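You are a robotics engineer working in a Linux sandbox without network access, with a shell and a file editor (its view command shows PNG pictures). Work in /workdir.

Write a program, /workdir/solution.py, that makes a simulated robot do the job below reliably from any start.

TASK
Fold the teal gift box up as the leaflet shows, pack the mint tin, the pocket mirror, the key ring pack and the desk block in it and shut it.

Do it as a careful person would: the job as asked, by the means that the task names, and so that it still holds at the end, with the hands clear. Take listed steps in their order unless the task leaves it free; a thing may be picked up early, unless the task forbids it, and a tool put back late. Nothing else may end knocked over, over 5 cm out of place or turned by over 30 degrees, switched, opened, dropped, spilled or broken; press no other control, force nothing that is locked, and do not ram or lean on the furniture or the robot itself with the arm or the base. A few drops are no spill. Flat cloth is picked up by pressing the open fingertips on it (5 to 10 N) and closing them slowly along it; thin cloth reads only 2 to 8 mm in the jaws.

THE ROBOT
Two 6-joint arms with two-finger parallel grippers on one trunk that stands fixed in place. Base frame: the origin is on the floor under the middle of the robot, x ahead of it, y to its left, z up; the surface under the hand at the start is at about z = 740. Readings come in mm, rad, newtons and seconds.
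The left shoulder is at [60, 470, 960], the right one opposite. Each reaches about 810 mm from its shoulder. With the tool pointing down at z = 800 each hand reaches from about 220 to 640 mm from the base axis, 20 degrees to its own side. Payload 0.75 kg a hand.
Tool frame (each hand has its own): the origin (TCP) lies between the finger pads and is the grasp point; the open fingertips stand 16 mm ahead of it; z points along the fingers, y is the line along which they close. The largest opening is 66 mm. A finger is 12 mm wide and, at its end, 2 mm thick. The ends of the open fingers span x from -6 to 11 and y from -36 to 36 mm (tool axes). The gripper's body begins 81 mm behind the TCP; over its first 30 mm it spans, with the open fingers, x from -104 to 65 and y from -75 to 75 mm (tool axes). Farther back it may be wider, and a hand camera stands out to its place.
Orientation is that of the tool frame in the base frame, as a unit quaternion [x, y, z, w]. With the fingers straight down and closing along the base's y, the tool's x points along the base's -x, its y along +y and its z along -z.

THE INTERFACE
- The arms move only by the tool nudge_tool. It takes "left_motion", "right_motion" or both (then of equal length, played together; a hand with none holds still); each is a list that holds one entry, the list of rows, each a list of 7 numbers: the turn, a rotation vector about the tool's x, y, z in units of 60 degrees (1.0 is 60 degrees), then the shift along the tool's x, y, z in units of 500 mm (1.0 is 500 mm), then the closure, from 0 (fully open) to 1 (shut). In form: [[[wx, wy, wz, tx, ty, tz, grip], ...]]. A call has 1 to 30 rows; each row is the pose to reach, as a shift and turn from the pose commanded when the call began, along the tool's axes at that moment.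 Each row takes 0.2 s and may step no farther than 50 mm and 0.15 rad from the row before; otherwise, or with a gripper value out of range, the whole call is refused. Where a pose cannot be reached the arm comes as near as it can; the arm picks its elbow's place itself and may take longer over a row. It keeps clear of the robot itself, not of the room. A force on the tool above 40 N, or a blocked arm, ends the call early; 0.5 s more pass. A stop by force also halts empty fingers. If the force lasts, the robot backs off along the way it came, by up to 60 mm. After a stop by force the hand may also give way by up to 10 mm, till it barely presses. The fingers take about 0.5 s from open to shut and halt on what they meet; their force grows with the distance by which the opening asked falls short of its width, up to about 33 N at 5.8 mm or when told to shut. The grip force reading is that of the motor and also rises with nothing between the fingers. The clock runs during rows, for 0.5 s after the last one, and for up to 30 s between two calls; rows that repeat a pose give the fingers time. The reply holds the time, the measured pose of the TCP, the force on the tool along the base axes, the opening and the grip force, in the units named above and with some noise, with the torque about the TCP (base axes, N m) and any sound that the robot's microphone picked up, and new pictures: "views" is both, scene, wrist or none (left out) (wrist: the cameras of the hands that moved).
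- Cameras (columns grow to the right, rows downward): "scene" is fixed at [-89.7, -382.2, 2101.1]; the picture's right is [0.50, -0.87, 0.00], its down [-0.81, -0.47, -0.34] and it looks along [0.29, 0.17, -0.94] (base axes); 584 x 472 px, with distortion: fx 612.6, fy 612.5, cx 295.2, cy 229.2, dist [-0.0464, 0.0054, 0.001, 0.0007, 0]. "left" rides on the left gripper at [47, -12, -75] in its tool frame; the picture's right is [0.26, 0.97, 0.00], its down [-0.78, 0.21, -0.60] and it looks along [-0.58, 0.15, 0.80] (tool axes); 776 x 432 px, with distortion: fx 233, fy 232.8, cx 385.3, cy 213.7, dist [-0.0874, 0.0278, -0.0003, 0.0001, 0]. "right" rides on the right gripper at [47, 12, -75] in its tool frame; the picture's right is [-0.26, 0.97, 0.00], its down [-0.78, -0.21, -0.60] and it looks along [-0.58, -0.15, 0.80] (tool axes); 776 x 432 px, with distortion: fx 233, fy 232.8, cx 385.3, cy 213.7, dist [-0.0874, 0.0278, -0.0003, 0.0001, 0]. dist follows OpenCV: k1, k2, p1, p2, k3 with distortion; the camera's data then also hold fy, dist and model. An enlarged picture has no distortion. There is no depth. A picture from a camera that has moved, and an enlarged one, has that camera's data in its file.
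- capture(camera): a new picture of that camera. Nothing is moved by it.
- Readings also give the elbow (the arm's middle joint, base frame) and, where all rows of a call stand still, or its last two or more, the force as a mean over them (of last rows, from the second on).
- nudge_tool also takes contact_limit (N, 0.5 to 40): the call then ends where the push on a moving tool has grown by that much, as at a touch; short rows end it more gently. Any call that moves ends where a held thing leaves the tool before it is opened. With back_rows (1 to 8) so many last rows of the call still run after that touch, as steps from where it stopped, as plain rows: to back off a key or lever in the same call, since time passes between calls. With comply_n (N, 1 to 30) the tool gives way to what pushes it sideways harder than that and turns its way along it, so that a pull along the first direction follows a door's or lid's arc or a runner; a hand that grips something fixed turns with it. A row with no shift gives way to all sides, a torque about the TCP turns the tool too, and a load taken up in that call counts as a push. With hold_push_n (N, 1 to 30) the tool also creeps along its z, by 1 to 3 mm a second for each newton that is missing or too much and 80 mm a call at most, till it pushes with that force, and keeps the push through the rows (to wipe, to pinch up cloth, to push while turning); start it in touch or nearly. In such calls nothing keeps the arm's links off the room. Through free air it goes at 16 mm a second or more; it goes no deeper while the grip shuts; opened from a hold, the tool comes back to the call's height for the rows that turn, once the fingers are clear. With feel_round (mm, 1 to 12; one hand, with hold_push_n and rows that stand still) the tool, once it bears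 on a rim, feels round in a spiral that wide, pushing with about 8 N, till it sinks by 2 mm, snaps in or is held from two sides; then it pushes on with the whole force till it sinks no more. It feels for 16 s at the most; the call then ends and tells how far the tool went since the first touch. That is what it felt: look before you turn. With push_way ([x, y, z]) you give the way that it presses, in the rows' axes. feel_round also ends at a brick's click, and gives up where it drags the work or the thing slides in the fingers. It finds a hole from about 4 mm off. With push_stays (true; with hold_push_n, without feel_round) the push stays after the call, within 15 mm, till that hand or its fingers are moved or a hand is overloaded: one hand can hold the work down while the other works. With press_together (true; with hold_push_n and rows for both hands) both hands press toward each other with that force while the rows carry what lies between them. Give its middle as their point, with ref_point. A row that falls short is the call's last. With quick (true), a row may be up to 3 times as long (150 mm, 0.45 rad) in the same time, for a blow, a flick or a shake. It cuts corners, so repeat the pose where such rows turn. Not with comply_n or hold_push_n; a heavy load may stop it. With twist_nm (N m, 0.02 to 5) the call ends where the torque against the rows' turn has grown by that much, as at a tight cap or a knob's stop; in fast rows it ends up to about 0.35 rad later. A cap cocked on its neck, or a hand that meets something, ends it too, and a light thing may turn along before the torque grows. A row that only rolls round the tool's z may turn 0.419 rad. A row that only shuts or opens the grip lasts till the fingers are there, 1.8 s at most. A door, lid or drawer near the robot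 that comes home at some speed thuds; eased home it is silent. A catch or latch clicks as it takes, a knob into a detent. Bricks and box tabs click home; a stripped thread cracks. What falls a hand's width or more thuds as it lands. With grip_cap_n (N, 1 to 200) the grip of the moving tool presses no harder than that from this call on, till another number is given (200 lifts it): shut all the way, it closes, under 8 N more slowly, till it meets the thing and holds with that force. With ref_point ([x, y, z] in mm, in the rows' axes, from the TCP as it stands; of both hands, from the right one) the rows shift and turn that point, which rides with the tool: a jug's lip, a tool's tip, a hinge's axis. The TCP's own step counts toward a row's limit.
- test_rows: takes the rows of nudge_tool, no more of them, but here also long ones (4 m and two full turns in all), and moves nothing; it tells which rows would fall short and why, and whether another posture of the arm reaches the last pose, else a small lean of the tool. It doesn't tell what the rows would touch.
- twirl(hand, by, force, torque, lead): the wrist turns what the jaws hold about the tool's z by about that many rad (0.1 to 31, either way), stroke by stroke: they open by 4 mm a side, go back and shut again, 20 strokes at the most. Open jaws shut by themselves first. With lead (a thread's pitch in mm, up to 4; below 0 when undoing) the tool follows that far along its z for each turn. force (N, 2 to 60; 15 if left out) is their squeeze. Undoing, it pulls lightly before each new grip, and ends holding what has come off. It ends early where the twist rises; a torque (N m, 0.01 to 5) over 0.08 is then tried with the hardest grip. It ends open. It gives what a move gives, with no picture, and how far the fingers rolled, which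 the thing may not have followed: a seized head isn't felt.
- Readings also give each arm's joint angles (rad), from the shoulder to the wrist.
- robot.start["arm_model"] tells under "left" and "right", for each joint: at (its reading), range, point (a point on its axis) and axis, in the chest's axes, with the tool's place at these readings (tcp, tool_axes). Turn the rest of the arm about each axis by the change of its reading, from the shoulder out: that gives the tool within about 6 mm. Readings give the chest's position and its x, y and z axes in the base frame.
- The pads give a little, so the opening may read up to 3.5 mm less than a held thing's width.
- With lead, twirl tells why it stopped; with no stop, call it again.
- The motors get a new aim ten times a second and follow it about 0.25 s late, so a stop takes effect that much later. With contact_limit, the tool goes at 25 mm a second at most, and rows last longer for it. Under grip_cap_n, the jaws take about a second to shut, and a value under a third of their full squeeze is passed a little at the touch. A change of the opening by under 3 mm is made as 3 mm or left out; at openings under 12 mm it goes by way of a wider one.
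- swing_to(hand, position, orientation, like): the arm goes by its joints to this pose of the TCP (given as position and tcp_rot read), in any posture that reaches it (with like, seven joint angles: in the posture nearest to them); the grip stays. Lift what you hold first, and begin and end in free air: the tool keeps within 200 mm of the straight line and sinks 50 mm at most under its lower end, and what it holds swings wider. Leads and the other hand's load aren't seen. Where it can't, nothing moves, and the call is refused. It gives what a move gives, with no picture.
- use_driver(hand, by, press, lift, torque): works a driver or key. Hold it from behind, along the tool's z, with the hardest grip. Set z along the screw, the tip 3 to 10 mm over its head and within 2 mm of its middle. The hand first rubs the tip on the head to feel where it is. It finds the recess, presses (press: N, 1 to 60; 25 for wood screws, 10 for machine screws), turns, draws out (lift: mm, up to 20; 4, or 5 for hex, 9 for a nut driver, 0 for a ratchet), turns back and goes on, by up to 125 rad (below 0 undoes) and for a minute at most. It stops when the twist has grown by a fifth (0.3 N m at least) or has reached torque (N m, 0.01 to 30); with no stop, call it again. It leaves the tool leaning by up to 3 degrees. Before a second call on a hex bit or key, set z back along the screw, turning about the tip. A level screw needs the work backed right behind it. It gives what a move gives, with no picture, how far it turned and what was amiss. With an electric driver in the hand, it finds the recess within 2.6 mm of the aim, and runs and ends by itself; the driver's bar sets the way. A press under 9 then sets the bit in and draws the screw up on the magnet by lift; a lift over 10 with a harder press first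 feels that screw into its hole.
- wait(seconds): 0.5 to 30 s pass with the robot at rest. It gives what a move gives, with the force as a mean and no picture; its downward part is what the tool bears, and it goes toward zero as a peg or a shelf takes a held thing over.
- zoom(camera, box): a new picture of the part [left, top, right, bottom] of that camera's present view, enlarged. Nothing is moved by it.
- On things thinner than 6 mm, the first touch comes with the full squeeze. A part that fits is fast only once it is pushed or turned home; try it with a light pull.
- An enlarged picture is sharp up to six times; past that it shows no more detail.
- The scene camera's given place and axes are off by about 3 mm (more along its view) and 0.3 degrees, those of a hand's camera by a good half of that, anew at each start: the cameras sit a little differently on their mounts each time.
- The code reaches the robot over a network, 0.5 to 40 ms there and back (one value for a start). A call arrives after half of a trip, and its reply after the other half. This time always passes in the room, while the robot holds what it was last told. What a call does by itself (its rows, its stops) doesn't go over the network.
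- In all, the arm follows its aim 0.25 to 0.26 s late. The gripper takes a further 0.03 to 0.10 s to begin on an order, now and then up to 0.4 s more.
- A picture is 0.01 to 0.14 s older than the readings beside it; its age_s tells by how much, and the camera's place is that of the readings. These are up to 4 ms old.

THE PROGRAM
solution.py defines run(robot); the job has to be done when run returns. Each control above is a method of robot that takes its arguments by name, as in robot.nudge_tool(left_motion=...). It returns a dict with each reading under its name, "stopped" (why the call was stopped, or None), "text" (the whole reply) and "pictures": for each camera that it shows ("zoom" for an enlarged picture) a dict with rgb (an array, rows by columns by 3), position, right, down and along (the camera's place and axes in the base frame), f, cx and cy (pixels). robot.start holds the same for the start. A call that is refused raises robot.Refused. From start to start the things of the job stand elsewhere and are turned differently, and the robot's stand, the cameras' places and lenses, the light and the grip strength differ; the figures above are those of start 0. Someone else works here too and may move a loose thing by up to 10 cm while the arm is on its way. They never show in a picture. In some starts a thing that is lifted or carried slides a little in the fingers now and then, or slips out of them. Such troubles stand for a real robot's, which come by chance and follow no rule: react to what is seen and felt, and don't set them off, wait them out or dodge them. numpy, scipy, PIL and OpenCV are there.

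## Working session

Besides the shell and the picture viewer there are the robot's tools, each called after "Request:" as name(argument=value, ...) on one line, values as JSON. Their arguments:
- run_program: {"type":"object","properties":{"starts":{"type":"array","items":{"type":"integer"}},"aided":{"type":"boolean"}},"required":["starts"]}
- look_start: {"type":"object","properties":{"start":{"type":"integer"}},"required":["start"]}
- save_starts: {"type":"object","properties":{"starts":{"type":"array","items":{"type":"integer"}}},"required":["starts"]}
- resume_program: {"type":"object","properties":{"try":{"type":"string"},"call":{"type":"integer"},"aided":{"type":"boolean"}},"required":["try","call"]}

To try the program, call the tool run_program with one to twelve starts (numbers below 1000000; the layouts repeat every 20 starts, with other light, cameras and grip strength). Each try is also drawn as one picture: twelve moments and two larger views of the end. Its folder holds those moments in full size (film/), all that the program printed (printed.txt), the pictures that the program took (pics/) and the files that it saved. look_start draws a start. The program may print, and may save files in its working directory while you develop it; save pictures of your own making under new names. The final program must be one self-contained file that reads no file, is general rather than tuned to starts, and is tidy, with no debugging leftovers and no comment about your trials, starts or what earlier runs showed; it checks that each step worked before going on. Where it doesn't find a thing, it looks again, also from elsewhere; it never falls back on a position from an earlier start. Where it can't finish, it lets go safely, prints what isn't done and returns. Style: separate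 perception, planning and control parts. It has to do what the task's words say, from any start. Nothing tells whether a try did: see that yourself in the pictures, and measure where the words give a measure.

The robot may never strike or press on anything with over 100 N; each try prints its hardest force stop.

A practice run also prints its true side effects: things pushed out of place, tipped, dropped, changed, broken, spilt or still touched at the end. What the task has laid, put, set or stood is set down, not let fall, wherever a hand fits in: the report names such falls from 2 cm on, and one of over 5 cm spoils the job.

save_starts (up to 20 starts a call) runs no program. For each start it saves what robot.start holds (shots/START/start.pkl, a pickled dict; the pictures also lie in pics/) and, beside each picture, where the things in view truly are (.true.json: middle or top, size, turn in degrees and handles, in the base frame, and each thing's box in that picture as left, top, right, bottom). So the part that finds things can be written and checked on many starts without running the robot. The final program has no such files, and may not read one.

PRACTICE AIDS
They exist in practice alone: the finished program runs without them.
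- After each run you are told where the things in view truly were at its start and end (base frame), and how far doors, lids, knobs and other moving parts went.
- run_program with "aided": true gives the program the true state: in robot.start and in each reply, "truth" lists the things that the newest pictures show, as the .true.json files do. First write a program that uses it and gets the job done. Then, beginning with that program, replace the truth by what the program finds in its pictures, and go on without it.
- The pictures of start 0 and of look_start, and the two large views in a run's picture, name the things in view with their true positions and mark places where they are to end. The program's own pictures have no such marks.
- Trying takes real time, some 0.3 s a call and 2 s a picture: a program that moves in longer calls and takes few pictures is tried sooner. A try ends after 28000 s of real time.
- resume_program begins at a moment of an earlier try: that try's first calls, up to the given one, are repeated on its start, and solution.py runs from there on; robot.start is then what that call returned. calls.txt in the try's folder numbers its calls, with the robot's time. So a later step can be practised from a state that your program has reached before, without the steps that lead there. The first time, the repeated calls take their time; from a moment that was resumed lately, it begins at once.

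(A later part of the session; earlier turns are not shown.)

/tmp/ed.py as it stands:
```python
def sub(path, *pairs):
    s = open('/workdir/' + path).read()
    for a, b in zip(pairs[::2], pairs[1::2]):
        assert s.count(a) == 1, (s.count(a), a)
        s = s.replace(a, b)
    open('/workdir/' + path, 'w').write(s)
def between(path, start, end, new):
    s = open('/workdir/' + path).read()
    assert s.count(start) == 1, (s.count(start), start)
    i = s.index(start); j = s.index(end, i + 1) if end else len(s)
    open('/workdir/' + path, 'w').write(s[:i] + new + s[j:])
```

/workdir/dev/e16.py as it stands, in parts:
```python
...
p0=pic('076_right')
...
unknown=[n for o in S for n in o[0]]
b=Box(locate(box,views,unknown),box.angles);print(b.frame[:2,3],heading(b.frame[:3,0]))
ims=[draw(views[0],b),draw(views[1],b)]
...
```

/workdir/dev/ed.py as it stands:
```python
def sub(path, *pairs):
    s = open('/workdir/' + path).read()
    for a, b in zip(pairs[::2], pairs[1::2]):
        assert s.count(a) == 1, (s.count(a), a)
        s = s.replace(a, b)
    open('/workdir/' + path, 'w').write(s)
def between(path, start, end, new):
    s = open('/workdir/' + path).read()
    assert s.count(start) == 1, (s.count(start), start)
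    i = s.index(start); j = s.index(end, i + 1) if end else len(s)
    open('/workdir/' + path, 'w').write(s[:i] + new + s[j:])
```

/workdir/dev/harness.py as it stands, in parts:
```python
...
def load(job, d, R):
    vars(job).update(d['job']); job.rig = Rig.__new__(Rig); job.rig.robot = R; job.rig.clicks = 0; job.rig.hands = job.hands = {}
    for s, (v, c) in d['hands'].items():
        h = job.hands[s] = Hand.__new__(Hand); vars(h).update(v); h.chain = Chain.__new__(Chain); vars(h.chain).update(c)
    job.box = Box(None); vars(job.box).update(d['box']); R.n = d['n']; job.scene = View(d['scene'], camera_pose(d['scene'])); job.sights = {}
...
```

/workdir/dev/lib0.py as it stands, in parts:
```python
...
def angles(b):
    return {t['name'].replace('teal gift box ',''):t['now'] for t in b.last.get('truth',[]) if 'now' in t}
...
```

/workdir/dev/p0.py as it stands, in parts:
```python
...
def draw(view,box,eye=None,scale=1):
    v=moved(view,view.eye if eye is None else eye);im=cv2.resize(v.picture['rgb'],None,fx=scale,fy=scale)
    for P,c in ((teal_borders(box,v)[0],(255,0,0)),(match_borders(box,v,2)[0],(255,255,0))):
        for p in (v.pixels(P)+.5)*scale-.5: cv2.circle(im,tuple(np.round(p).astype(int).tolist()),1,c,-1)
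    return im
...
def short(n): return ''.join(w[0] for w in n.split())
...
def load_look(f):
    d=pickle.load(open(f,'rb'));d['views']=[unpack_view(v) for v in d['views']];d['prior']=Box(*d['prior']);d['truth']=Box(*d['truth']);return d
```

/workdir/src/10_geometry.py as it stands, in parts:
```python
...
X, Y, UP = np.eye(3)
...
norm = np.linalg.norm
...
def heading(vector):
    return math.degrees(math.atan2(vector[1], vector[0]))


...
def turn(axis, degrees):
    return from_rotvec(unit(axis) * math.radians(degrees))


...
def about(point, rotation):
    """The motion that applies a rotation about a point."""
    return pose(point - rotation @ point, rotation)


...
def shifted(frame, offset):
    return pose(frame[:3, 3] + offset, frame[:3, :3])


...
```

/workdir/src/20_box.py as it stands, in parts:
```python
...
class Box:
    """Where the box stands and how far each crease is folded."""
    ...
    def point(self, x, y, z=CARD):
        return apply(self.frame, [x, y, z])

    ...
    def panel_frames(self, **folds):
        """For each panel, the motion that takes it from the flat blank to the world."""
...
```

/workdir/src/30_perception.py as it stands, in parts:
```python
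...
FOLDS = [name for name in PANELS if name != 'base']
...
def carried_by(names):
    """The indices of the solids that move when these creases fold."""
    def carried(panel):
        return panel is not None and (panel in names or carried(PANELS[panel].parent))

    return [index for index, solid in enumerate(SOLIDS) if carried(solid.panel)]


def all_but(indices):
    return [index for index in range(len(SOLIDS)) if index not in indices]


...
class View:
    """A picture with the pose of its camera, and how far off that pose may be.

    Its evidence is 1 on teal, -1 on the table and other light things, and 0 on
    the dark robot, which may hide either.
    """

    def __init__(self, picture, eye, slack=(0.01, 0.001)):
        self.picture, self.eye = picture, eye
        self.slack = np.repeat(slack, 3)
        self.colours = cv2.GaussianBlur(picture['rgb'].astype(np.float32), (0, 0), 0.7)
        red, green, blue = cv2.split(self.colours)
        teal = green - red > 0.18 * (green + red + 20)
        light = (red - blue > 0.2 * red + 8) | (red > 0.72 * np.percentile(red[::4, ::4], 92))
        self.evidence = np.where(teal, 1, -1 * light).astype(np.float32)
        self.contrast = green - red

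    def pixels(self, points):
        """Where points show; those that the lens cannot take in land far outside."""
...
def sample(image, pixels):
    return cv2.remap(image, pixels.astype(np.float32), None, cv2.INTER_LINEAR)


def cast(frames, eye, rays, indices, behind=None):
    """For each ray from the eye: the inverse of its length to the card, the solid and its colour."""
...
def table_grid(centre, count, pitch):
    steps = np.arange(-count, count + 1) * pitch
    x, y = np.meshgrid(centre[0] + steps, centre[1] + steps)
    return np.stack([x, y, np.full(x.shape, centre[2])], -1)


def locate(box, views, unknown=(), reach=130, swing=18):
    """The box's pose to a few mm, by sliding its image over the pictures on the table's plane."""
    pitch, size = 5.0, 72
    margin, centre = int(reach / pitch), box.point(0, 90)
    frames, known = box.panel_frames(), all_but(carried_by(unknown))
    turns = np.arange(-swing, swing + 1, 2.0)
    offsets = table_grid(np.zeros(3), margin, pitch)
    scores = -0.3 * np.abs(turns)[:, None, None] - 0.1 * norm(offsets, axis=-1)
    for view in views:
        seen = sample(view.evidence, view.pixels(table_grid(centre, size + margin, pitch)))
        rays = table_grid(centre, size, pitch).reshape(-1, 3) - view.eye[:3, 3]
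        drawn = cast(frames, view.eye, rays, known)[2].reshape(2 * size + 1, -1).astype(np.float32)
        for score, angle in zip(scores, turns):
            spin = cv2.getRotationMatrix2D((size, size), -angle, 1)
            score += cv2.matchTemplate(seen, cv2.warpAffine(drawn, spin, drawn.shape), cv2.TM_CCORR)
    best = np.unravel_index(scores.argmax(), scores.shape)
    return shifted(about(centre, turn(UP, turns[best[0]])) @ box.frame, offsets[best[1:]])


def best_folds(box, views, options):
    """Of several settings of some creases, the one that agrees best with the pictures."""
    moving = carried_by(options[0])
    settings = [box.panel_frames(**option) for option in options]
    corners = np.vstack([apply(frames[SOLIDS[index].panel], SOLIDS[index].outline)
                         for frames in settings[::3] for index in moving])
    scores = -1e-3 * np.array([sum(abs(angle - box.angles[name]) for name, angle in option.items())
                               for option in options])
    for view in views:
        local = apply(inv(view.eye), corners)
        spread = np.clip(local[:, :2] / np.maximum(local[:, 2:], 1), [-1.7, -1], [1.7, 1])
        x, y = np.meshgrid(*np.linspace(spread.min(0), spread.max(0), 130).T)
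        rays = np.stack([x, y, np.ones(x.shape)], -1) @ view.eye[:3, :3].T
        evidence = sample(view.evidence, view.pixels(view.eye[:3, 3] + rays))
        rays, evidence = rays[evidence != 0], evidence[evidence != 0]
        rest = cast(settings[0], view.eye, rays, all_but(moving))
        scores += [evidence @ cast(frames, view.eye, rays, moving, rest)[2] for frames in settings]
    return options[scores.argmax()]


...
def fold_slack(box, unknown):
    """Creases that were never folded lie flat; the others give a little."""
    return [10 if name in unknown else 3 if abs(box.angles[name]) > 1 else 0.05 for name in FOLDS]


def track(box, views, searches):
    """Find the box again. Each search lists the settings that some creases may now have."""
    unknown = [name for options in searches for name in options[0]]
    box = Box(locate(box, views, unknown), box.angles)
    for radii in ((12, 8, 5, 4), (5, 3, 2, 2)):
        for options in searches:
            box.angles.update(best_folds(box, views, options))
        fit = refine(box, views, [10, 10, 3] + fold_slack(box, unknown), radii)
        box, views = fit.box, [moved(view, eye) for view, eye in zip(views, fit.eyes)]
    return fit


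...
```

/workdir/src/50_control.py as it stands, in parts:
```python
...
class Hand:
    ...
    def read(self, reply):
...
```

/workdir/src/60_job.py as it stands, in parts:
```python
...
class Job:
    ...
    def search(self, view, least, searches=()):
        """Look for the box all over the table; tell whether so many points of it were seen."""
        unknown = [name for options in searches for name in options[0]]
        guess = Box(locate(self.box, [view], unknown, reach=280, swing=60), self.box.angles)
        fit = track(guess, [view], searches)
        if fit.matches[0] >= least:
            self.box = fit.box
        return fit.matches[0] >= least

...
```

View /workdir/pics/m.png

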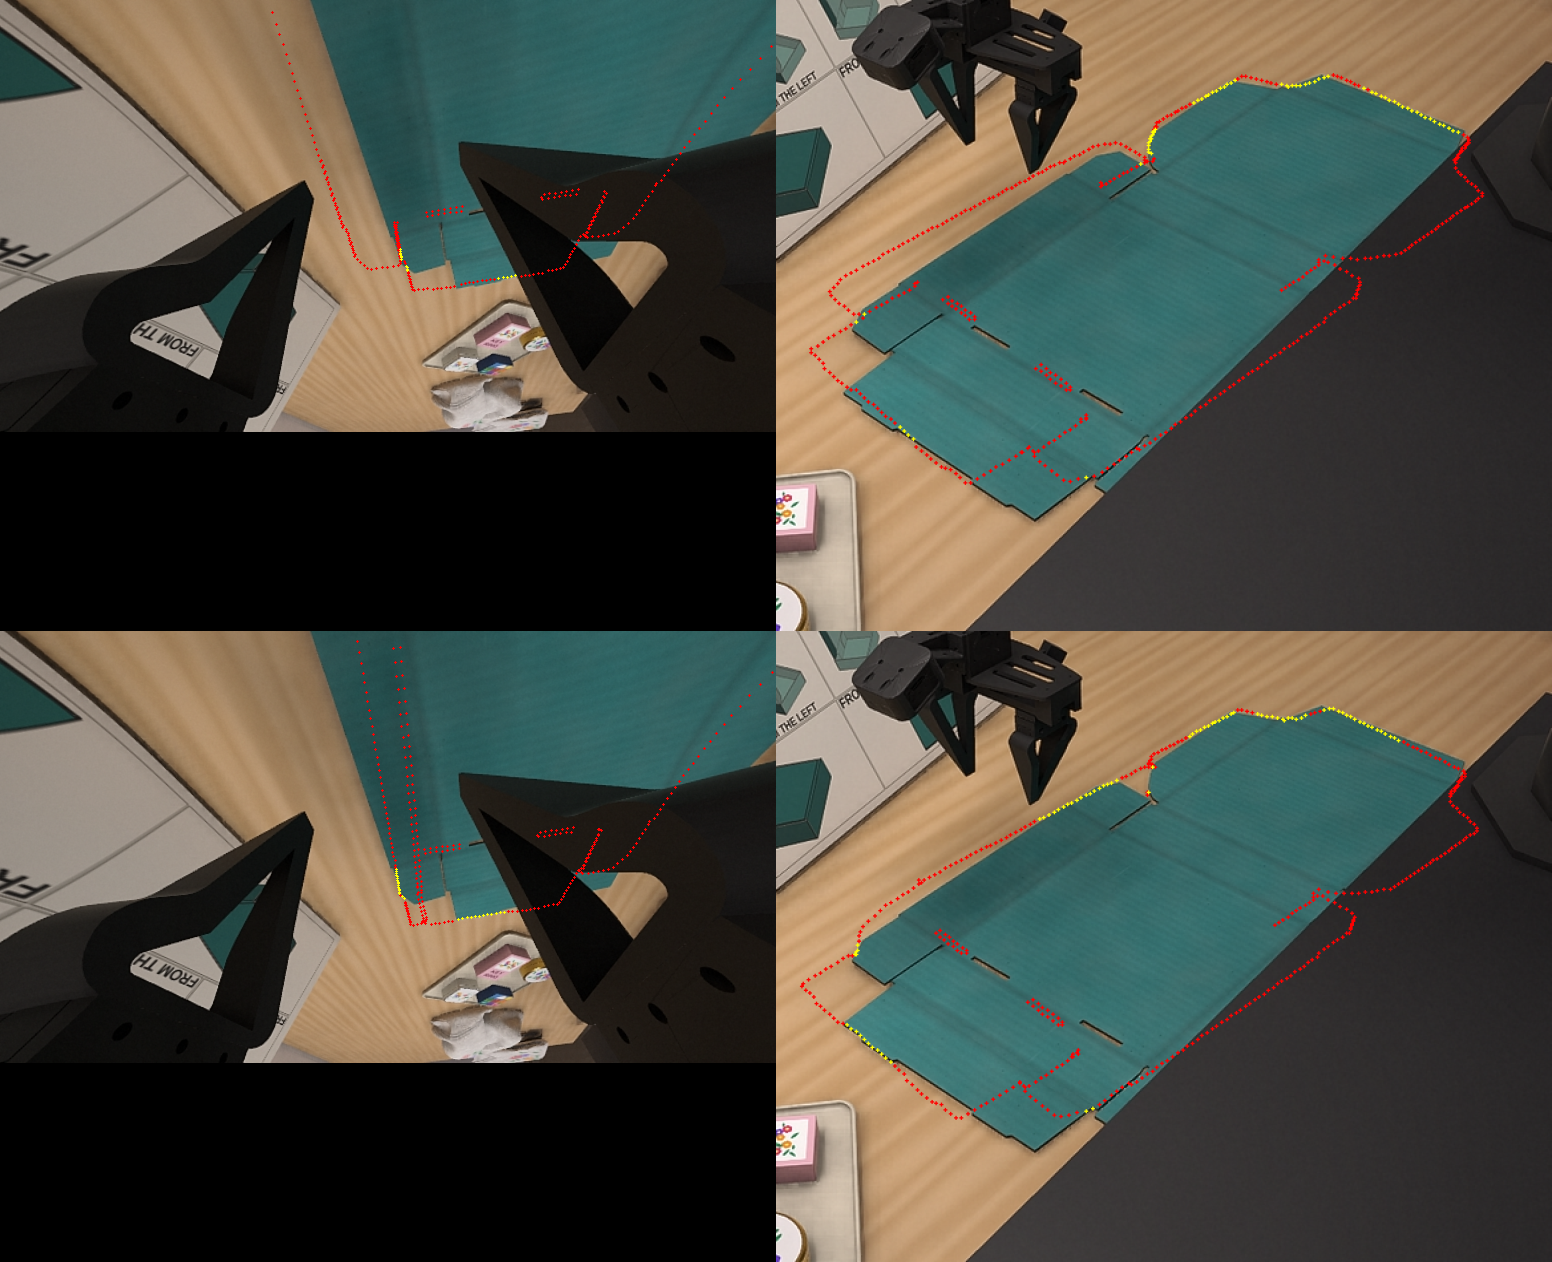

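```bash
cd /workdir; cat > /tmp/a.py <<'E'
exec(open('dev/ed.py').read())
between('src/30_perception.py','def locate(','def best_folds(','''def unknown_in(searches):
    return [name for options in searches for name in options[0]]


def locate(box, views, searches=(), reach=130, swing=18):
    """The box's pose to a few mm, by sliding its image over the pictures on the table's plane.

    Panels whose folds are still to be found may account for teal, but need not lie on it.
    """
    pitch, size = 5.0, 72
    margin, centre = int(reach / pitch), box.point(0, 90)
    loose = carried_by(unknown_in(searches))
    settings = [box.panel_frames(**options[round(share * (len(options) - 1))])
                for options in searches for share in (0, 0.3, 0.6, 1)]
    turns = np.arange(-swing, swing + 1, 2.0)
    offsets = table_grid(np.zeros(3), margin, pitch)
    scores = -0.3 * np.abs(turns)[:, None, None] - 0.1 * norm(offsets, axis=-1)
    for view in views:
        seen = sample(view.evidence, view.pixels(table_grid(centre, size + margin, pitch)))
        seen = np.dstack([np.minimum(seen, 0), np.maximum(seen, 0)])
        rays = table_grid(centre, size, pitch).reshape(-1, 3) - view.eye[:3, 3]
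        sure = cast(box.panel_frames(), view.eye, rays, all_but(loose))[2]
        possible = np.any([sure] + [cast(frames, view.eye, rays, loose)[2] for frames in settings], 0)
        drawn = np.stack([sure, possible], -1).reshape(2 * size + 1, -1, 2).astype(np.float32)
        for score, angle in zip(scores, turns):
            spin = cv2.getRotationMatrix2D((size, size), -angle, 1)
            score += cv2.matchTemplate(seen, cv2.warpAffine(drawn, spin, drawn.shape[:2]), cv2.TM_CCORR)
    best = np.unravel_index(scores.argmax(), scores.shape)
    return shifted(about(centre, turn(UP, turns[best[0]])) @ box.frame, offsets[best[1:]])


''')
sub('src/30_perception.py','''    unknown = [name for options in searches for name in options[0]]
    box = Box(locate(box, views, unknown), box.angles)
''','''    box = Box(locate(box, views, searches), box.angles)
''','fold_slack(box, unknown), radii)','fold_slack(box, unknown_in(searches)), radii)')
sub('src/60_job.py','''        unknown = [name for options in searches for name in options[0]]
        guess = Box(locate(self.box, [view], unknown, reach=280, swing=60), self.box.angles)
''','''        guess = Box(locate(self.box, [view], searches, reach=280, swing=60), self.box.angles)
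''')
E
python3 /tmp/a.py; sed -i 's/locate(box,views,unknown)/locate(box,views,S)/' dev/e16.py; python3 dev/e16.py; nproc
cat > dev/e17.py <<'E'
# evaluate track on all stored looks
exec(open('dev/p0.py').read())
from multiprocessing import Pool
cv2.setNumThreads(1)
def xyz(F): return np.r_[F[:2, 3], heading(F[:3, 0]) % 360]
def one(f):
    d=load_look(f);t=time.process_time();fit=track(d['prior'],d['views'],d['searches']);t=time.process_time()-t
    b=locate(d['prior'],d['views'],d['searches'])
    bad={short(n):(round(fit.box.angles[n]),round(d['truth'].angles[n])) for n in d['seen'] if n in FOLDS and abs(fit.box.angles[n]-d['truth'].angles[n])>4}
    return f,xyz(fit.box.frame)-xyz(d['truth'].frame),xyz(b)-xyz(fit.box.frame),fit.matches,bad,t
F=sorted(f for p in sys.argv[1:] for f in glob.glob(p))
with Pool(os.cpu_count()) as P: R=P.map(one,F)
print(len(R),'mean t',np.mean([r[-1] for r in R]))
for run in sorted({os.path.dirname(r[0]) for r in R}):
    Q=[r for r in R if os.path.dirname(r[0])==run];m=np.median([r[1] for r in Q],0)
    print(run,len(Q),'median',m,'locate max',np.abs([r[2] for r in Q]).max(0),'min matches',min(r[3][0] for r in Q))
    for r in Q:
        if np.abs(r[1]-m).max()>4.5 or r[4] or r[3][0]<40 or np.abs(r[2]).max()>9: print('   ',r[0][-13:-4],r[1],r[2],r[3],r[4])
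E
time python3 dev/e17.py 'runs/059_*/look*.pkl' | cut -c1-190 | head -70
```

```text
{'position': [442.1, -273.5, 910.1], 'right': [-0.9453, 0.3259, 0.0074], 'down': [0.2633, 0.75, 0.6069], 'along': [0.1922, 0.5757, -0.7948], 'f': 233.0, 'cx': 385.3, 'cy': 213.7, 'fy': 232.8, 'dist': [-0.0874, 0.0278, -0.0003, 0.0001, 0], 'model': 'radial', 'age_s': 0.105}
[ 325.6 -226.9] 176.66778987186154
{'left side': 4}
{'left side': 4}
[135, 260] [ 323.8 -228.5] 176.8709305512605 {'left side': 6, 'left front ear': -1, 'left back ear': 1}
2
236 mean t 0.3423435052627119
runs/059_start0 66 median [7.5 7.  1.2] locate max [3.4 3.  1. ] min matches 19
    look_0129 [8.  7.2 1.2] [ 1.3 -1.8 -0.3] [132, 473] {'rs': (0, 4)}
    look_0144 [8.5 7.1 1.1] [ 1.2 -1.3  0.4] [116, 450] {'rs': (0, 10)}
    look_0201 [8.  6.8 1.1] [-2.7 -0.2 -0.1] [110, 478] {'rs': (73, 86)}
    look_0207 [7.5 6.9 1.1] [ 1.7  1.5 -0. ] [192, 492] {'rs': (73, 86)}
    look_0210 [7.6 7.  1.1] [ 0.7 -0.4 -0.2] [218, 521] {'rs': (73, 86)}
    look_0217 [7.7 7.  1. ] [ 2.1 -0.8 -0. ] [94, 539] {'rs': (73, 86)}
    look_0224 [7.7 6.9 1.3] [-0.2 -1.7 -0. ] [104, 498] {'rs': (73, 86)}
    look_0231 [7.8 7.  1.1] [-1.2  0.4  0.3] [88, 503] {'rs': (73, 86)}
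    look_0234 [7.8 6.9 1.1] [ 0.7 -0.   0. ] [98, 489] {'rbe': (-19, -23), 'rs': (72, 86)}
    look_0241 [7.6 7.  1. ] [ 0.3 -0.8 -0.2] [61, 532] {'rbe': (-19, -23), 'rs': (72, 86)}
    look_0248 [7.5 7.2 1.3] [2.6 1.6 0.3] [90, 490] {'lbe': (66, 72), 'rbe': (-19, -23), 'rs': (72, 86)}
    look_0251 [7.6 7.3 1.3] [ 1.2 -0.   0. ] [162, 470] {'rbe': (-44, -23), 'rs': (72, 86)}
    look_0258 [7.8 6.9 1.3] [ 1.7 -0.2 -0.6] [175, 461] {'rbe': (67, 59), 'rs': (72, 89)}
    look_0265 [7.7 7.3 1.2] [ 3.4 -1.8 -0.9] [176, 479] {'rbe': (67, 59), 'rs': (72, 88), 'lfe': (85, 80)}
    look_0272 [7.4 7.6 1.1] [-0.8 -1.4 -0.9] [172, 474] {'rbe': (66, 59), 'rs': (72, 88), 'lfe': (85, 80)}
    look_0275 [7.1 7.3 1.2] [ 1.1 -0.  -0.3] [102, 465] {'rs': (73, 88)}
    look_0287 [7.4 7.2 1.1] [ 1.9  1.6 -0.4] [105, 469] {'rs': (73, 88)}
    look_0296 [7.5 7.  1. ] [ 1.7 -0.6  0. ] [105, 471] {'rs': (73, 88), 'lbe': (66, 71)}
    look_0306 [7.6 7.1 1.2] [ 1.7 -0.6 -0.5] [73, 463] {'rs': (73, 88), 'lbe': (66, 71)}
    look_0315 [8.  7.  1.3] [ 1.1 -0.1  0. ] [82, 443] {'rs': (73, 88), 'lbe': (66, 70)}
    look_0318 [7.9 7.1 1.2] [ 1.2  0.7 -0.1] [66, 458] {'lbe': (66, 70), 'rs': (73, 88), 'rbe': (67, 58)}
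    look_0324 [8.  6.2 1.2] [-1.6  1.1 -0.3] [59, 378] {'rbe': (67, 58)}
    look_0328 [7.4 5.6 1.2] [ 0.3 -1.3 -0.1] [133, 410] {'rbe': (67, 58), 'iw': (62, 55), 'wt': (6, 11)}
    look_0341 [7.9 6.  1.3] [ 1.  -0.6 -0.9] [59, 353] {'rbe': (67, 58), 'rfe': (74, 79)}
    look_0345 [7.4 5.9 1.4] [ 0.7 -0.4 -0.3] [154, 374] {'rbe': (67, 58), 'lfe': (85, 81)}
    look_0358 [7.6 6.  1.4] [ 1.5  2.  -0. ] [134, 296] {'wt': (8, 12), 'rbe': (67, 58)}
    look_0362 [7.8 6.  1.3] [1.3 0.8 0.2] [56, 281] {'rbe': (67, 58)}
    look_0368 [7.  6.5 1.2] [ 0.8 -0.8 -0.1] [61, 297] {'rbe': (67, 58), 'iw': (95, 55), 'fw': (44, 51), 'wt': (83, 12)}
    look_0372 [5.9 6.5 1. ] [ 1.1 -1.7 -0.1] [158, 366] {'rbe': (67, 58), 'iw': (51, 55)}
    look_0388 [6.5 6.9 1. ] [ 0.7 -1.  -0.1] [161, 294] {'rfe': (78, 83), 'rbe': (67, 58)}
    look_0392 [6.4 6.8 1. ] [ 0.1 -0.9 -0.1] [63, 338] {'rbe': (67, 58), 'rfe': (78, 83)}
    look_0396 [6.2 6.5 1.3] [ 0.7 -1.2 -0.1] [175, 405] {'rbe': (67, 58), 'rfe': (78, 83)}
    look_0412 [6.7 6.9 1.1] [ 0.4 -0.2 -0. ] [89, 293] {'iw': (76, 72), 'rfe': (78, 85), 'rbe': (67, 58), 'wt': (44, 12), 'fw': (49, 53)}
    look_0416 [6.7 6.7 1.1] [0.6 0.8 0. ] [21, 274] {'lfe': (81, 85), 'fw': (91, 53), 'wt': (44, 12), 'rbe': (67, 58)}
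    look_0422 [ 5.5 39.3  1.3] [ 2.2  1.9 -0.4] [147, 167] {'rbe': (67, 58)}
    look_0425 [6.5 6.6 0.9] [-0.7  2.3  0.2] [25, 274] {'fw': (93, 52), 'wt': (44, 12), 'rbe': (67, 58)}
    look_0431 [ 5.8 39.9  1.3] [ 1.9  1.3 -0.5] [155, 172] {'rbe': (67, 58)}
    look_0434 [6.7 6.8 1. ] [-0.6  3.   0.2] [19, 268] {'fw': (93, 52), 'wt': (44, 12), 'rbe': (67, 58)}
    look_0440 [ 6.  40.5  1.2] [-0.3 -0.2 -0.4] [161, 165] {'rbe': (67, 58)}
    look_0443 [6.5 6.5 1.2] [-0.9 -1.1  0.2] [23, 275] {'fw': (94, 52), 'wt': (44, 12), 'rbe': (67, 58)}
    look_0449 [ 6.1 41.4  1.3] [ 0.6 -0.6 -0.5] [106, 168] {'rbe': (67, 58)}
    look_0452 [6.7 6.6 1.3] [-0.7 -0.2  0.2] [21, 275] {'fw': (94, 52), 'wt': (44, 12), 'rbe': (67, 58)}
    look_0458 [ 5.9 41.4  1.4] [ 0.3 -0.6 -0.4] [108, 168] {'rbe': (67, 58)}
    look_0462 [7.5 7.9 1.1] [-1.1 -1.3  0.3] [253] {'fw': (95, 52), 'wt': (44, 12), 'rbe': (67, 58)}
    look_0467 [ 5.9 42.6  1.4] [ 1.   0.1 -0.1] [105, 171] {'rbe': (67, 58)}
    look_0471 [6.8 7.7 1.2] [-0.7 -1.1  0.2] [258] {'fw': (95, 52), 'wt': (44, 12), 'rbe': (67, 58)}
    look_0476 [ 5.8 42.6  1.4] [ 0.9  0.1 -0.1] [104, 171] {'rbe': (67, 58)}
    look_0480 [6.9 7.8 1.2] [-1.3 -1.   0.3] [256] {'fw': (95, 52), 'wt': (44, 12), 'rbe': (67, 58)}
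    look_0485 [ 5.8 42.5  1.4] [ 0.8  0.2 -0.1] [109, 174] {'rbe': (67, 58)}
    look_0488 [6.6 6.6 1.3] [-0.6  0.2  0.2] [21, 278] {'fw': (96, 52), 'wt': (44, 12), 'rbe': (67, 58)}
    look_0494 [ 5.9 42.2  1.3] [-0.7 -1.9 -0.3] [166, 168] {'rbe': (67, 58)}
    look_0498 [6.8 7.7 1.1] [-0.4 -0.5  0.1] [256] {'fw': (95, 52), 'wt': (44, 12), 'rbe': (67, 58)}
    look_0503 [ 6.3 42.5  1.2] [ 0.8 -0.1 -0.1] [83, 176] {'rbe': (67, 58)}
runs/059_start13 61 median [ 0.1 -4.4 -0.8] locate max [3.1 4.4 0.8] min matches 59
    look_0088 [-1.7 -4.1 -0.6] [ 1.6 -0.2 -0.2] [126, 234] {'ls': (0, 12)}
    look_0101 [-0.6 -4.2 -0.4] [ 2.1  0.2 -0.3] [92, 310] {'lbe': (4, 0)}
    look_0149 [-0.9 -4.9 -0.8] [ 1.9  0.7 -0.2] [129, 385] {'rfe': (7, 0), 'rs': (-2, 8), 'rbe': (8, 0), 'lbe': (-41, -36)}
    look_0168 [-0.3 -4.8 -0.6] [0.2 2.9 0.1] [90, 403] {'lfe': (-40, -35), 'lbe': (-41, -36)}
    look_0178 [ 0.  -5.1 -0.8] [ 0.9  0.  -0.7] [96, 490] {'lfe': (-40, -35), 'lbe': (-41, -36)}
    look_0181 [-0.2 -5.  -0.8] [-2.4  0.5 -0. ] [100, 335] {'lbe': (-40, -36)}
    look_0187 [-1.2 -4.9 -0.8] [ 1.2 -0.8 -0.1] [82, 433] {'lbe': (-41, -36)}
    look_0196 [ 0.7 -4.8 -0.9] [-2.9 -0.5  0.1] [131, 324] {'lbe': (-40, -36)}
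    look_0199 [-0.1 -4.7 -0.7] [-2.5  0.5 -0. ] [97, 299] {'lbe': (-40, -36)}
    look_0250 [-0.2 -4.5 -0.9] [-1.6  1.9  0.2] [95, 291] {'lbe': (-41, -36)}
    look_0291 [-0.1 -4.8 -0.7] [ 2.5  1.8 -0.4] [230, 317] {'rbe': (72, 76)}
    look_0307 [ 0.3 -4.5 -0.9] [-2.   2.4  0. ] [81, 308] {'iw': (19, 24)}
    look_0317 [ 0.8 -4.4 -1. ] [1.2 1.5 0.1] [85, 310] {'wt': (12, 1), 'iw': (22, 48)}
    look_0323 [-0.1 -4.5 -0.9] [ 1.8  2.8 -0.4] [89, 310] {'iw': (42, 48)}
real	0m58.835s
user	1m47.882s
sys	0m1.248s
```

```bash
cd /workdir; sed -n 9,26p runs/059_start0/out.txt | cut -c1-150; echo; grep -v '^  STOP\|TEXT' runs/059_start3/out.txt | sed -n '40,64p' | cut -c1-175
```

```text
t90 c64 r [331 -220 182] e[9.0 5.2 1.2] z-0.9 [141, 393] 
t117 c76 r [330 -220 182] e[9.0 5.8 1.0] z-0.6 [139, 391] ls=10(8!) lbe=-2
t140 c86 r [324 -220 182] e[8.9 5.6 1.3] z-0.9 [106, 375] ls=28
t185 c101 r [335 -222 181] e[8.5 6.3 1.1] z-0.3 [78, 375] ls=79
  TEXT 104 ['stopped in row 30 (right hand): the held thing left the tool; the commanded pose is now the measured one']
t212 c110 r [330 -223 181] e[8.2 6.4 1.1] z-0.9 [105, 375] ls=91 lfe=-26 lbe=-26
CKPT fold_far_side call 110 t 212 wall 477 cpu 17
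t214 c113 r [330 -223 181] e[8.5 6.5 1.1] z-0.1 [91, 384] 
t223 c119 r [388 -221 174] e[8.5 5.0 0.9] z-0.8 [158, 489] 
t241 c129 r [388 -221 174] e[8.6 5.1 1.0] z-0.8 [151, 494] rs=0(4!)
  TEXT 137 ['stopped in row 3 (right hand): the force on the tool passed its limit at 40 N (the readings are from after the stop); the commande']
  STOP c137 ['fold_flap', 'pry', 'move'] stopped in row 3 (right hand): the force on the tool passed 
t265 c144 r [392 -222 174] e[9.4 5.2 1.1] z-0.5 [134, 453] rs=0(10!)
t298 c157 r [397 -223 173] e[9.1 5.6 0.9] z-1.0 [125, 462] rs=29
t324 c166 r [400 -220 173] e[10.9 5.9 1.3] z-0.3 [133, 448] rs=76 rfe=1
  TEXT 170 ['stopped in row 7 (right hand): the held thing left the tool; the commanded pose is now the measured one']
  TEXT 171 ['stopped in row 1 (right hand): the held thing left the tool; the commanded pose is now the measured one']
t355 c178 r [412 -219 172] e[9.4 6.1 1.1] z-0.4 [179, 448] rs=88 rfe=-23 rbe=-22

t522 c271 r [366 -223 179] e[0.2 6.1 0.1] z1.5 [93, 285] wt=2 iw=16
t545 c281 r [365 -229 180] e[0.5 6.4 -0.2] z0.9 [93, 285] wt=3(0!) iw=35
t573 c290 r [365 -232 180] e[1.9 9.0 0.1] z-1.2 [72, 315] wt=6(15!) iw=38(53!)
t585 c296 r [368 -215 181] e[1.5 6.4 0.4] z1.1 [89, 345] wt=27(15!) iw=41(53!)
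t590 c299 r [368 -215 181] e[1.8 6.2 0.4] z0.1 [72, 437] wt=29(15!) iw=39(53!)
t600 c305 r [332 -208 180] e[3.3 4.9 0.1] z-2.0 [64, 345] fw=-6(0!) wt=75(15!) iw=100 rs=87 ls=93(90!)
t606 c309 l [332 -174 181] e[3.2 39.0 0.5] z0.3 [56, 191] fw=48(0!) wt=45(15!) iw=75(53!) rs=87 ls=93(90!)
   c314 front fw=11 wt=26 iw=92 ls=90 rs=88 lfe=79 rfe=84 [329.0, -213.0, 741.0] l e[-1 -5 7] F2 w66.0 r e[1 -1 2] F27 w0.0
   c318 front fw=-0 wt=15 iw=54 ls=90 rs=88 lfe=79 rfe=84 [329.0, -212.0, 741.0] l e[-0 -0 -2] F-2 w65.7 r e[1 0 2] F35 w0.0
t626 c321 l [331 -159 181] e[1.4 53.1 0.0] z-0.5 [62, 171] fw=87(0!) wt=84(15!) iw=95(54!) rs=88 ls=92 lfe=86(79!)
CKPT raise_front call 322 t 630 wall 1553 cpu 38
t632 c326 r [335 -206 181] e[5.4 6.0 0.3] z0.0 [318] fw=87(0!) wt=84(15!) iw=95(54!) ls=94(90!) lfe=86(79!)
t635 c331 r [332 -206 181] e[3.1 6.0 0.0] z0.6 [38, 262] fw=88(0!) wt=84(15!) iw=95(54!) lfe=86(79!)
t646 c337 r [355 -142 180] e[2.1 4.5 0.2] z-1.9 [68, 416] fw=-3(0!) wt=20(15!) iw=54 rs=88 ls=94
t652 c341 l [355 -139 181] e[2.2 7.3 0.5] z0.9 [193, 354] fw=-2 wt=15 iw=57(54!) rs=88 ls=94
   c347 front fw=89 wt=15 iw=54 ls=84 rs=87 lfe=90 rfe=90 [353.0, -146.0, 741.0] l e[4 -2 5] F0 w66.0 r e[-1 -3 2] F25 w0.0
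   c351 front fw=91 wt=23 iw=113 ls=85 rs=87 lfe=91 rfe=93 [353.0, -145.0, 741.0] l e[4 -3 19] F11 w18.3 r e[-0 -3 2] F28 w0.0
   c354 front fw=90 wt=26 iw=118 ls=86 rs=87 lfe=90 rfe=90 [353.0, -145.0, 741.0] l e[4 -5 18] F12 w16.5 r e[-0 -3 2] F28 w0.0
t680 c358 l [355 -137 181] e[2.0 8.4 0.4] z-2.0 [97, 202] fw=52 wt=36(15!) iw=73(68!) rs=87 ls=89(86!) lfe=80(85!)
t686 c362 r [357 -140 181] e[4.2 5.4 0.3] z0.0 [36, 287] fw=52 wt=44(15!) iw=74(68!) rs=86 ls=89(86!) lfe=80(85!)
t692 c366 l [357 -137 181] e[3.2 7.2 0.4] z0.1 [157, 296] fw=52 wt=11(15!) iw=74(68!) rs=87 ls=89 lfe=80(85!)
   c371 front fw=90 wt=15 iw=68 ls=86 rs=86 lfe=90 rfe=90 [354.0, -144.0, 741.0] l e[-0 -3 4] F0 w66.0 r e[-0 -2 2] F24 w0.0
   c375 front fw=90 wt=23 iw=121 ls=86 rs=86 lfe=91 rfe=91 [354.0, -144.0, 741.0] l e[1 -3 15] F11 w18.3 r e[0 -2 2] F25 w0.0
   c378 front fw=90 wt=28 iw=125 ls=87 rs=87 lfe=90 rfe=90 [354.0, -144.0, 741.0] l e[1 -4 14] F10 w15.3 r e[1 -2 2] F25 w0.0
t715 c382 l [356 -135 181] e[2.5 9.1 0.4] z-0.9 [103, 243] fw=53 wt=43(15!) iw=77(73!) rs=87 ls=90 lfe=80(85!)
```

```bash
cd /workdir; python3 - <<'E'
import re
s=open('dev/e17.py').read()
s=s.replace("abs(fit.box.angles[n]-d['truth'].angles[n])>4}","abs(fit.box.angles[n]-d['truth'].angles[n])>7 and (n in unknown_in(d['searches']) or abs(fit.box.angles[n]-d['prior'].angles[n])>3.5)}")
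s=s.replace("r[3][0]<40","r[3][0]<32").replace("print('   ',r[0][-13:-4],r[1],r[2],r[3],r[4])","print('   ',r[0][-8:-4],r[1]-m,r[3],r[4])")
open('dev/e17.py','w').write(s)
E
python3 dev/e17.py 'runs/059_start[37]/look_0[0-3]*.pkl' 'runs/059_start1*/look_0[0-3]*.pkl' 'runs/059_start0/look_0[0-3]*.pkl' 'runs/058*/look_0[0-3]*.pkl' | cut -c1-150 | head -70
python3 - <<'E'
import pickle,glob
for f in sorted(glob.glob('/workdir/runs/059_start0/look_0[12]*.pkl'))[5:13]:
    d=pickle.load(open(f,'rb'));print(f[-8:-4],round(d['prior'][1]['right side']),round(d['truth'][1]['right side']),[list(o[0]) for o in d['searches']])
E
```

```text
244 mean t 0.3602803276762295
runs/058_start14 46 median [-1.1 -1.   0.2] locate max [ 8.4 22.2  2. ] min matches 14
    0066 [-0.5  0.3 -0. ] [165, 415] {'ls': (10, 0), 'lbe': (14, 0)}
    0075 [-0.4  0.4 -0.1] [139, 358] {'ls': (9, 0), 'lbe': (10, 0)}
    0158 [ 0.4  0.  -0.1] [98, 300] {'rbe': (10, 1)}
    0167 [ 0.7 -0.2 -0.1] [77, 297] {'rbe': (10, 0)}
    0178 [ 0.7 -0.2  0.2] [88, 302] {'rs': (77, 89), 'rbe': (10, -22)}
    0333 [-0.8  0.3  0.2] [58, 212] {'iw': (74, 60), 'wt': (44, 6)}
    0359 [ -3.1 -45.8  -1.9] [14, 72] {'wt': (84, 34)}
    0368 [-0.5  0.9  0. ] [53, 243] {'wt': (42, 34)}
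    0372 [-0.3  0.8  0. ] [95, 214] {'wt': (41, 34), 'iw': (67, 75)}
runs/059_start0 45 median [7.7 6.9 1.2] locate max [3.4 2.8 1. ] min matches 56
    0201 [ 0.3 -0.1 -0. ] [110, 478] {'rs': (73, 86)}
    0251 [-0.1  0.4  0.1] [162, 470] {'rbe': (-44, -23)}
    0258 [0.1 0.  0.1] [175, 461] {'rbe': (67, 59)}
    0265 [0.1 0.3 0. ] [176, 479] {'rbe': (67, 59)}
    0272 [-0.3  0.6 -0. ] [172, 474] {'rbe': (66, 59)}
    0368 [-0.7 -0.5 -0. ] [61, 297] {'iw': (95, 55), 'wt': (83, 12)}
runs/059_start13 46 median [-0.  -4.5 -0.8] locate max [2.9 4.4 0.8] min matches 59
    0149 [-0.8 -0.4 -0. ] [129, 385] {'rs': (-2, 8), 'rbe': (8, 0)}
    0317 [ 0.8  0.  -0.2] [85, 310] {'wt': (12, 1), 'iw': (22, 48)}
    0335 [ 0.4 -0.1 -0.2] [84, 365] {'wt': (3, 11)}
    0353 [-0.8  0.3  0.2] [130, 416] {'iw': (46, 55), 'fw': (9, 0)}
    0396 [ 0.9  0.5 -0.1] [146, 281] {'wt': (20, 12)}
runs/059_start15 14 median [ 2.2 -1.  -0. ] locate max [5.  0.7 1. ] min matches 122
runs/059_start17 32 median [-1.3 -0.  -0.3] locate max [4.1 3.2 0.9] min matches 37
    0229 [-0.   0.1 -0.1] [145, 450] {'rbe': (-19, -27)}
    0236 [ 0.2  0.2 -0.2] [164, 445] {'rbe': (1, 53)}
    0243 [ 0.2  0.3 -0.1] [158, 430] {'rbe': (2, 56)}
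    0250 [ 0.2 -0.  -0. ] [158, 443] {'rbe': (2, 57)}
    0257 [-0. -0.  0.] [157, 430] {'rbe': (3, 59)}
    0264 [-0.1  0.3  0.1] [152, 408] {'rbe': (3, 60)}
    0271 [ 0.1 -0.1 -0.1] [159, 426] {'rbe': (3, 60)}
    0278 [-0.1  0.1  0.2] [156, 418] {'rbe': (2, 60)}
    0285 [0.3 0.1 0. ] [155, 427] {'rbe': (2, 60)}
runs/059_start3 47 median [3.8 6.3 0.4] locate max [3.8 7.3 1.1] min matches 28
    0093 [ 1.  -0.1 -0.2] [409] {'ls': (19, 31)}
    0296 [ 0.7 -0.1  0.1] [73, 294] {'iw': (42, 53), 'wt': (26, 15)}
    0299 [ 0.1  0.6 -0. ] [62, 391] {'wt': (33, 15), 'iw': (36, 53)}
    0305 [ 0.8 -0.1  0.1] [61, 265] {'wt': (76, 15)}
    0309 [ 0.5 -0.7  0.2] [110, 300] {'wt': (22, 15)}
    0321 [ 0.6 -0.5 -0.1] [120, 225] {'iw': (95, 54), 'wt': (86, 15)}
    0331 [ 0.6  0.1 -0.1] [28, 198] {}
    0337 [ 0.2 -0.6 -0. ] [66, 319] {'wt': (22, 15)}
    0362 [ 0.2 -0.4 -0. ] [53, 242] {'wt': (22, 15)}
    0387 [ 1.2 -0.4 -0.2] [412] {'wt': (25, 15)}
runs/059_start7 14 median [-4.7 -4.8 -0.4] locate max [3.5 1.3 1.3] min matches 130
0144 0 10 []
0157 0 30 [['right side'], ['right front ear', 'right back ear']]
0166 29 78 [['right side'], ['right front ear', 'right back ear']]
0178 76 89 [['right side'], ['right front ear', 'right back ear']]
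0181 88 89 []
0187 88 89 [['right front ear']]
0194 88 87 [['right front ear']]
0201 86 86 []
```

```bash
cd /workdir; cat > dev/e18.py <<'E'
exec(open('dev/p0.py').read())
ims=[]
for a in sys.argv[1:]:
    r,n=a.split(':');d=load_look(f'runs/{r}/look_{int(n):04d}.pkl');fit=track(d['prior'],d['views'],d['searches'])
    print(a,fit.matches,{short(n):(round(fit.box.angles[n]),round(d['prior'].angles[n]),round(d['truth'].angles[n])) for n in FOLDS if abs(fit.box.angles[n]-d['truth'].angles[n])>3})
    ims+=[draw(v,fit.box,e) for v,e in zip(d['views'],fit.eyes)]
    ims[-1]=cv2.resize(ims[-1],None,fx=.9,fy=.9)
o=[np.hstack([a,cv2.resize(b,(535,432),interpolation=cv2.INTER_AREA)]) for a,b in zip(ims[::2],ims[1::2])]
cv2.imwrite('pics/m.png',np.vstack(o)[...,::-1])
E
python3 dev/e18.py 059_start17:243 059_start0:201 058_start14:178
```

```text
059_start17:243 [158, 430] {'rs': (76, 76, 89), 'lfe': (85, 84, 80), 'rbe': (2, 60, 56)}
059_start0:201 [110, 478] {'rs': (73, 86, 86)}
058_start14:178 [88, 302] {'rs': (77, 79, 89), 'rbe': (10, 10, -22)}
```

View /workdir/pics/m.png

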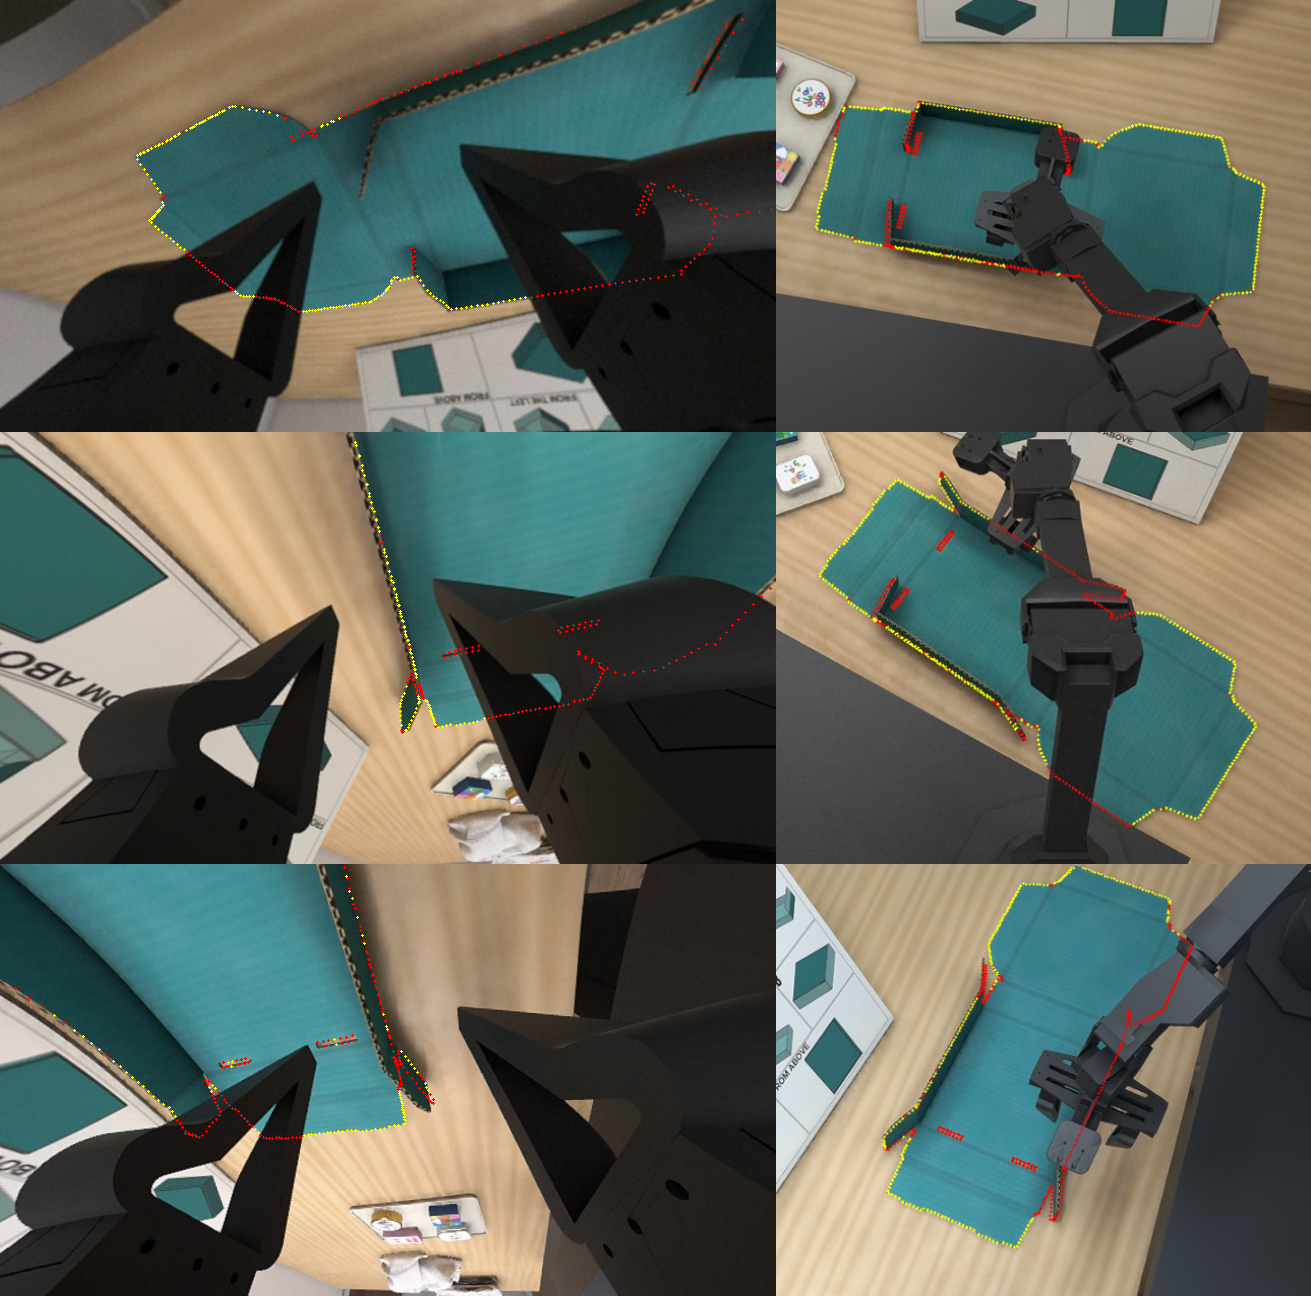

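```bash
cd /workdir; cat > /tmp/a.py <<'E'
exec(open('dev/ed.py').read())
sub('src/30_perception.py','''    Its evidence is 1 on teal, -1 on the table and other light things, and 0 on
    the dark robot, which may hide either.
''','''    Its evidence is 1 on teal, -1 on the table and other light things, and 0 on
    the dark robot, which may hide either. Seams are the thin, speckled lines
    that cut edges draw across the teal.
''','''        self.evidence = np.where(teal, 1, -1 * light).astype(np.float32)
''','''        teal, light, patch = teal.astype(np.uint8), light.astype(np.uint8), np.ones((9, 9))
        seams = (cv2.morphologyEx(teal, cv2.MORPH_CLOSE, patch) > teal) & cv2.dilate(light, patch)
        self.evidence = np.where(teal, 1, -1.0 * (light | seams)).astype(np.float32)
        self.seams = cv2.blur(cv2.dilate(seams, np.ones((5, 5))).astype(np.float32), (5, 5))
''','''        evidence = sample(view.evidence, view.pixels(view.eye[:3, 3] + rays))
        rays, evidence = rays[evidence != 0], evidence[evidence != 0]
        rest = cast(settings[0], view.eye, rays, all_but(moving))
        scores += [evidence @ cast(frames, view.eye, rays, moving, rest)[2] for frames in settings]
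''','''        pixels = view.pixels(view.eye[:3, 3] + rays)
        evidence, seams = sample(view.evidence, pixels), sample(view.seams, pixels)
        rays, evidence, seams = (values[evidence != 0] for values in (rays, evidence, seams))
        rest = cast(settings[0], view.eye, rays, all_but(moving))
        for number, frames in enumerate(settings):
            _, owner, teal = cast(frames, view.eye, rays, moving, rest)
            scores[number] += evidence @ teal + 4 * seams @ ((owner >= 0) & ~teal)
''')
sub('dev/e17.py','''    d=load_look(f);''','''    d=load_look(f);P=sorted(glob.glob(os.path.dirname(f)+'/look_*.pkl'));i=P.index(f)
    if i:
        pt=pickle.load(open(P[i-1],'rb'))['truth'][1];unk=unknown_in(d['searches'])
        for n in FOLDS:
            if n not in unk: d['prior'].angles[n]=pt[n] if abs(pt[n]-d['truth'].angles[n])<8 else d['truth'].angles[n]
    ''')
E
python3 /tmp/a.py; python3 dev/e17.py 'runs/059_start[37]/look_0[0-3]*.pkl' 'runs/059_start1*/look_0[0-3]*.pkl' 'runs/059_start0/look_0[0-3]*.pkl' 'runs/058*/look_0[0-3]*.pkl' | cut -c1-150 | head -70
```

```text
244 mean t 0.4046864432827867
runs/058_start14 46 median [-1.1 -1.1  0.2] locate max [ 7.8 22.8  2. ] min matches 14
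    0066 [-0.6  0.5 -0. ] [165, 425] {'ls': (10, 0), 'lbe': (12, 0)}
    0075 [-0.4  0.3 -0.1] [142, 367] {'ls': (10, 0), 'lbe': (10, 0)}
    0158 [ 0.5  0.  -0.1] [106, 315] {'rbe': (10, 1)}
    0167 [ 0.7 -0.4 -0.1] [86, 311] {'rbe': (10, 0)}
    0178 [ 0.7 -0.   0.2] [151, 310] {'rbe': (10, -22)}
    0314 [ 0.1 -1.   0.1] [101, 214] {'iw': (96, 60), 'wt': (85, 6)}
    0333 [-0.7 -0.5  0.2] [59, 213] {'iw': (74, 60), 'wt': (44, 6)}
    0337 [ 0.3 -0.5  0.1] [121, 200] {'iw': (72, 60), 'wt': (28, 6)}
    0359 [ -2.9 -45.   -1.9] [14, 68] {'wt': (84, 34)}
    0368 [-0.4 -0.1  0.1] [56, 244] {'wt': (42, 34)}
    0372 [-0.  -0.6  0. ] [92, 213] {'wt': (41, 34)}
runs/059_start0 45 median [7.8 6.7 1.2] locate max [2.9 4.  1.1] min matches 55
    0201 [ 0.3 -0.1 -0. ] [124, 480] {'rs': (73, 86)}
    0217 [-0.1  0.1 -0.2] [106, 554] {'rs': (73, 86)}
    0224 [-0.1 -0.   0.1] [114, 504] {'rs': (73, 86)}
    0231 [-0.   0.  -0.1] [96, 507] {'rs': (73, 86)}
    0241 [-0.1  0.1 -0.2] [72, 538] {'rs': (72, 86)}
    0248 [-0.1  0.3  0.1] [99, 480] {'rs': (72, 86)}
runs/059_start13 46 median [ 0.1 -4.6 -0.8] locate max [5.8 3.2 0.8] min matches 60
    0149 [-0.9 -0.3 -0. ] [142, 399] {'rfe': (7, 0), 'rs': (-2, 8), 'rbe': (8, 0)}
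    0341 [-1.   0.4  0.2] [63, 411] {'fw': (8, 0)}
    0353 [-0.5  0.5  0.4] [136, 399] {'iw': (43, 55), 'fw': (7, 0)}
    0396 [ 1.   0.8 -0.1] [206, 270] {'wt': (20, 12)}
runs/059_start15 14 median [ 2.5 -1.6  0.2] locate max [5.  1.3 0.9] min matches 126
runs/059_start17 32 median [-1.2 -0.1 -0.2] locate max [4.  3.2 0.9] min matches 37
    0196 [-0.4 -0.2 -0.1] [88, 464] {'rs': (76, 88)}
    0203 [ 0.   0.1 -0. ] [78, 451] {'rs': (76, 88)}
    0206 [ 0.2  0.1 -0. ] [37, 500] {'rs': (76, 88)}
runs/059_start3 47 median [3.6 6.7 0.3] locate max [3.6 5.2 1.1] min matches 40
    0093 [ 0.5  0.3 -0.2] [420] {'ls': (22, 31)}
    0305 [0.7 1.7 0. ] [52, 253] {'wt': (87, 15)}
    0337 [ 0.2  1.8 -0.1] [50, 329] {'wt': (78, 15)}
    0358 [ 0.2  2.4 -0.1] [76, 176] {'wt': (44, 15)}
    0362 [ 0.3  2.3 -0.1] [50, 272] {'wt': (42, 15)}
    0382 [ 0.2  2.1 -0.3] [74, 215] {'wt': (44, 15)}
    0387 [ 1.5  1.5 -0.2] [357] {'wt': (25, 15)}
    0392 [ 0.5  2.3 -0.4] [40, 293] {'wt': (44, 15)}
runs/059_start7 14 median [-4.8 -4.7 -0.3] locate max [5.3 1.1 1.3] min matches 130
```

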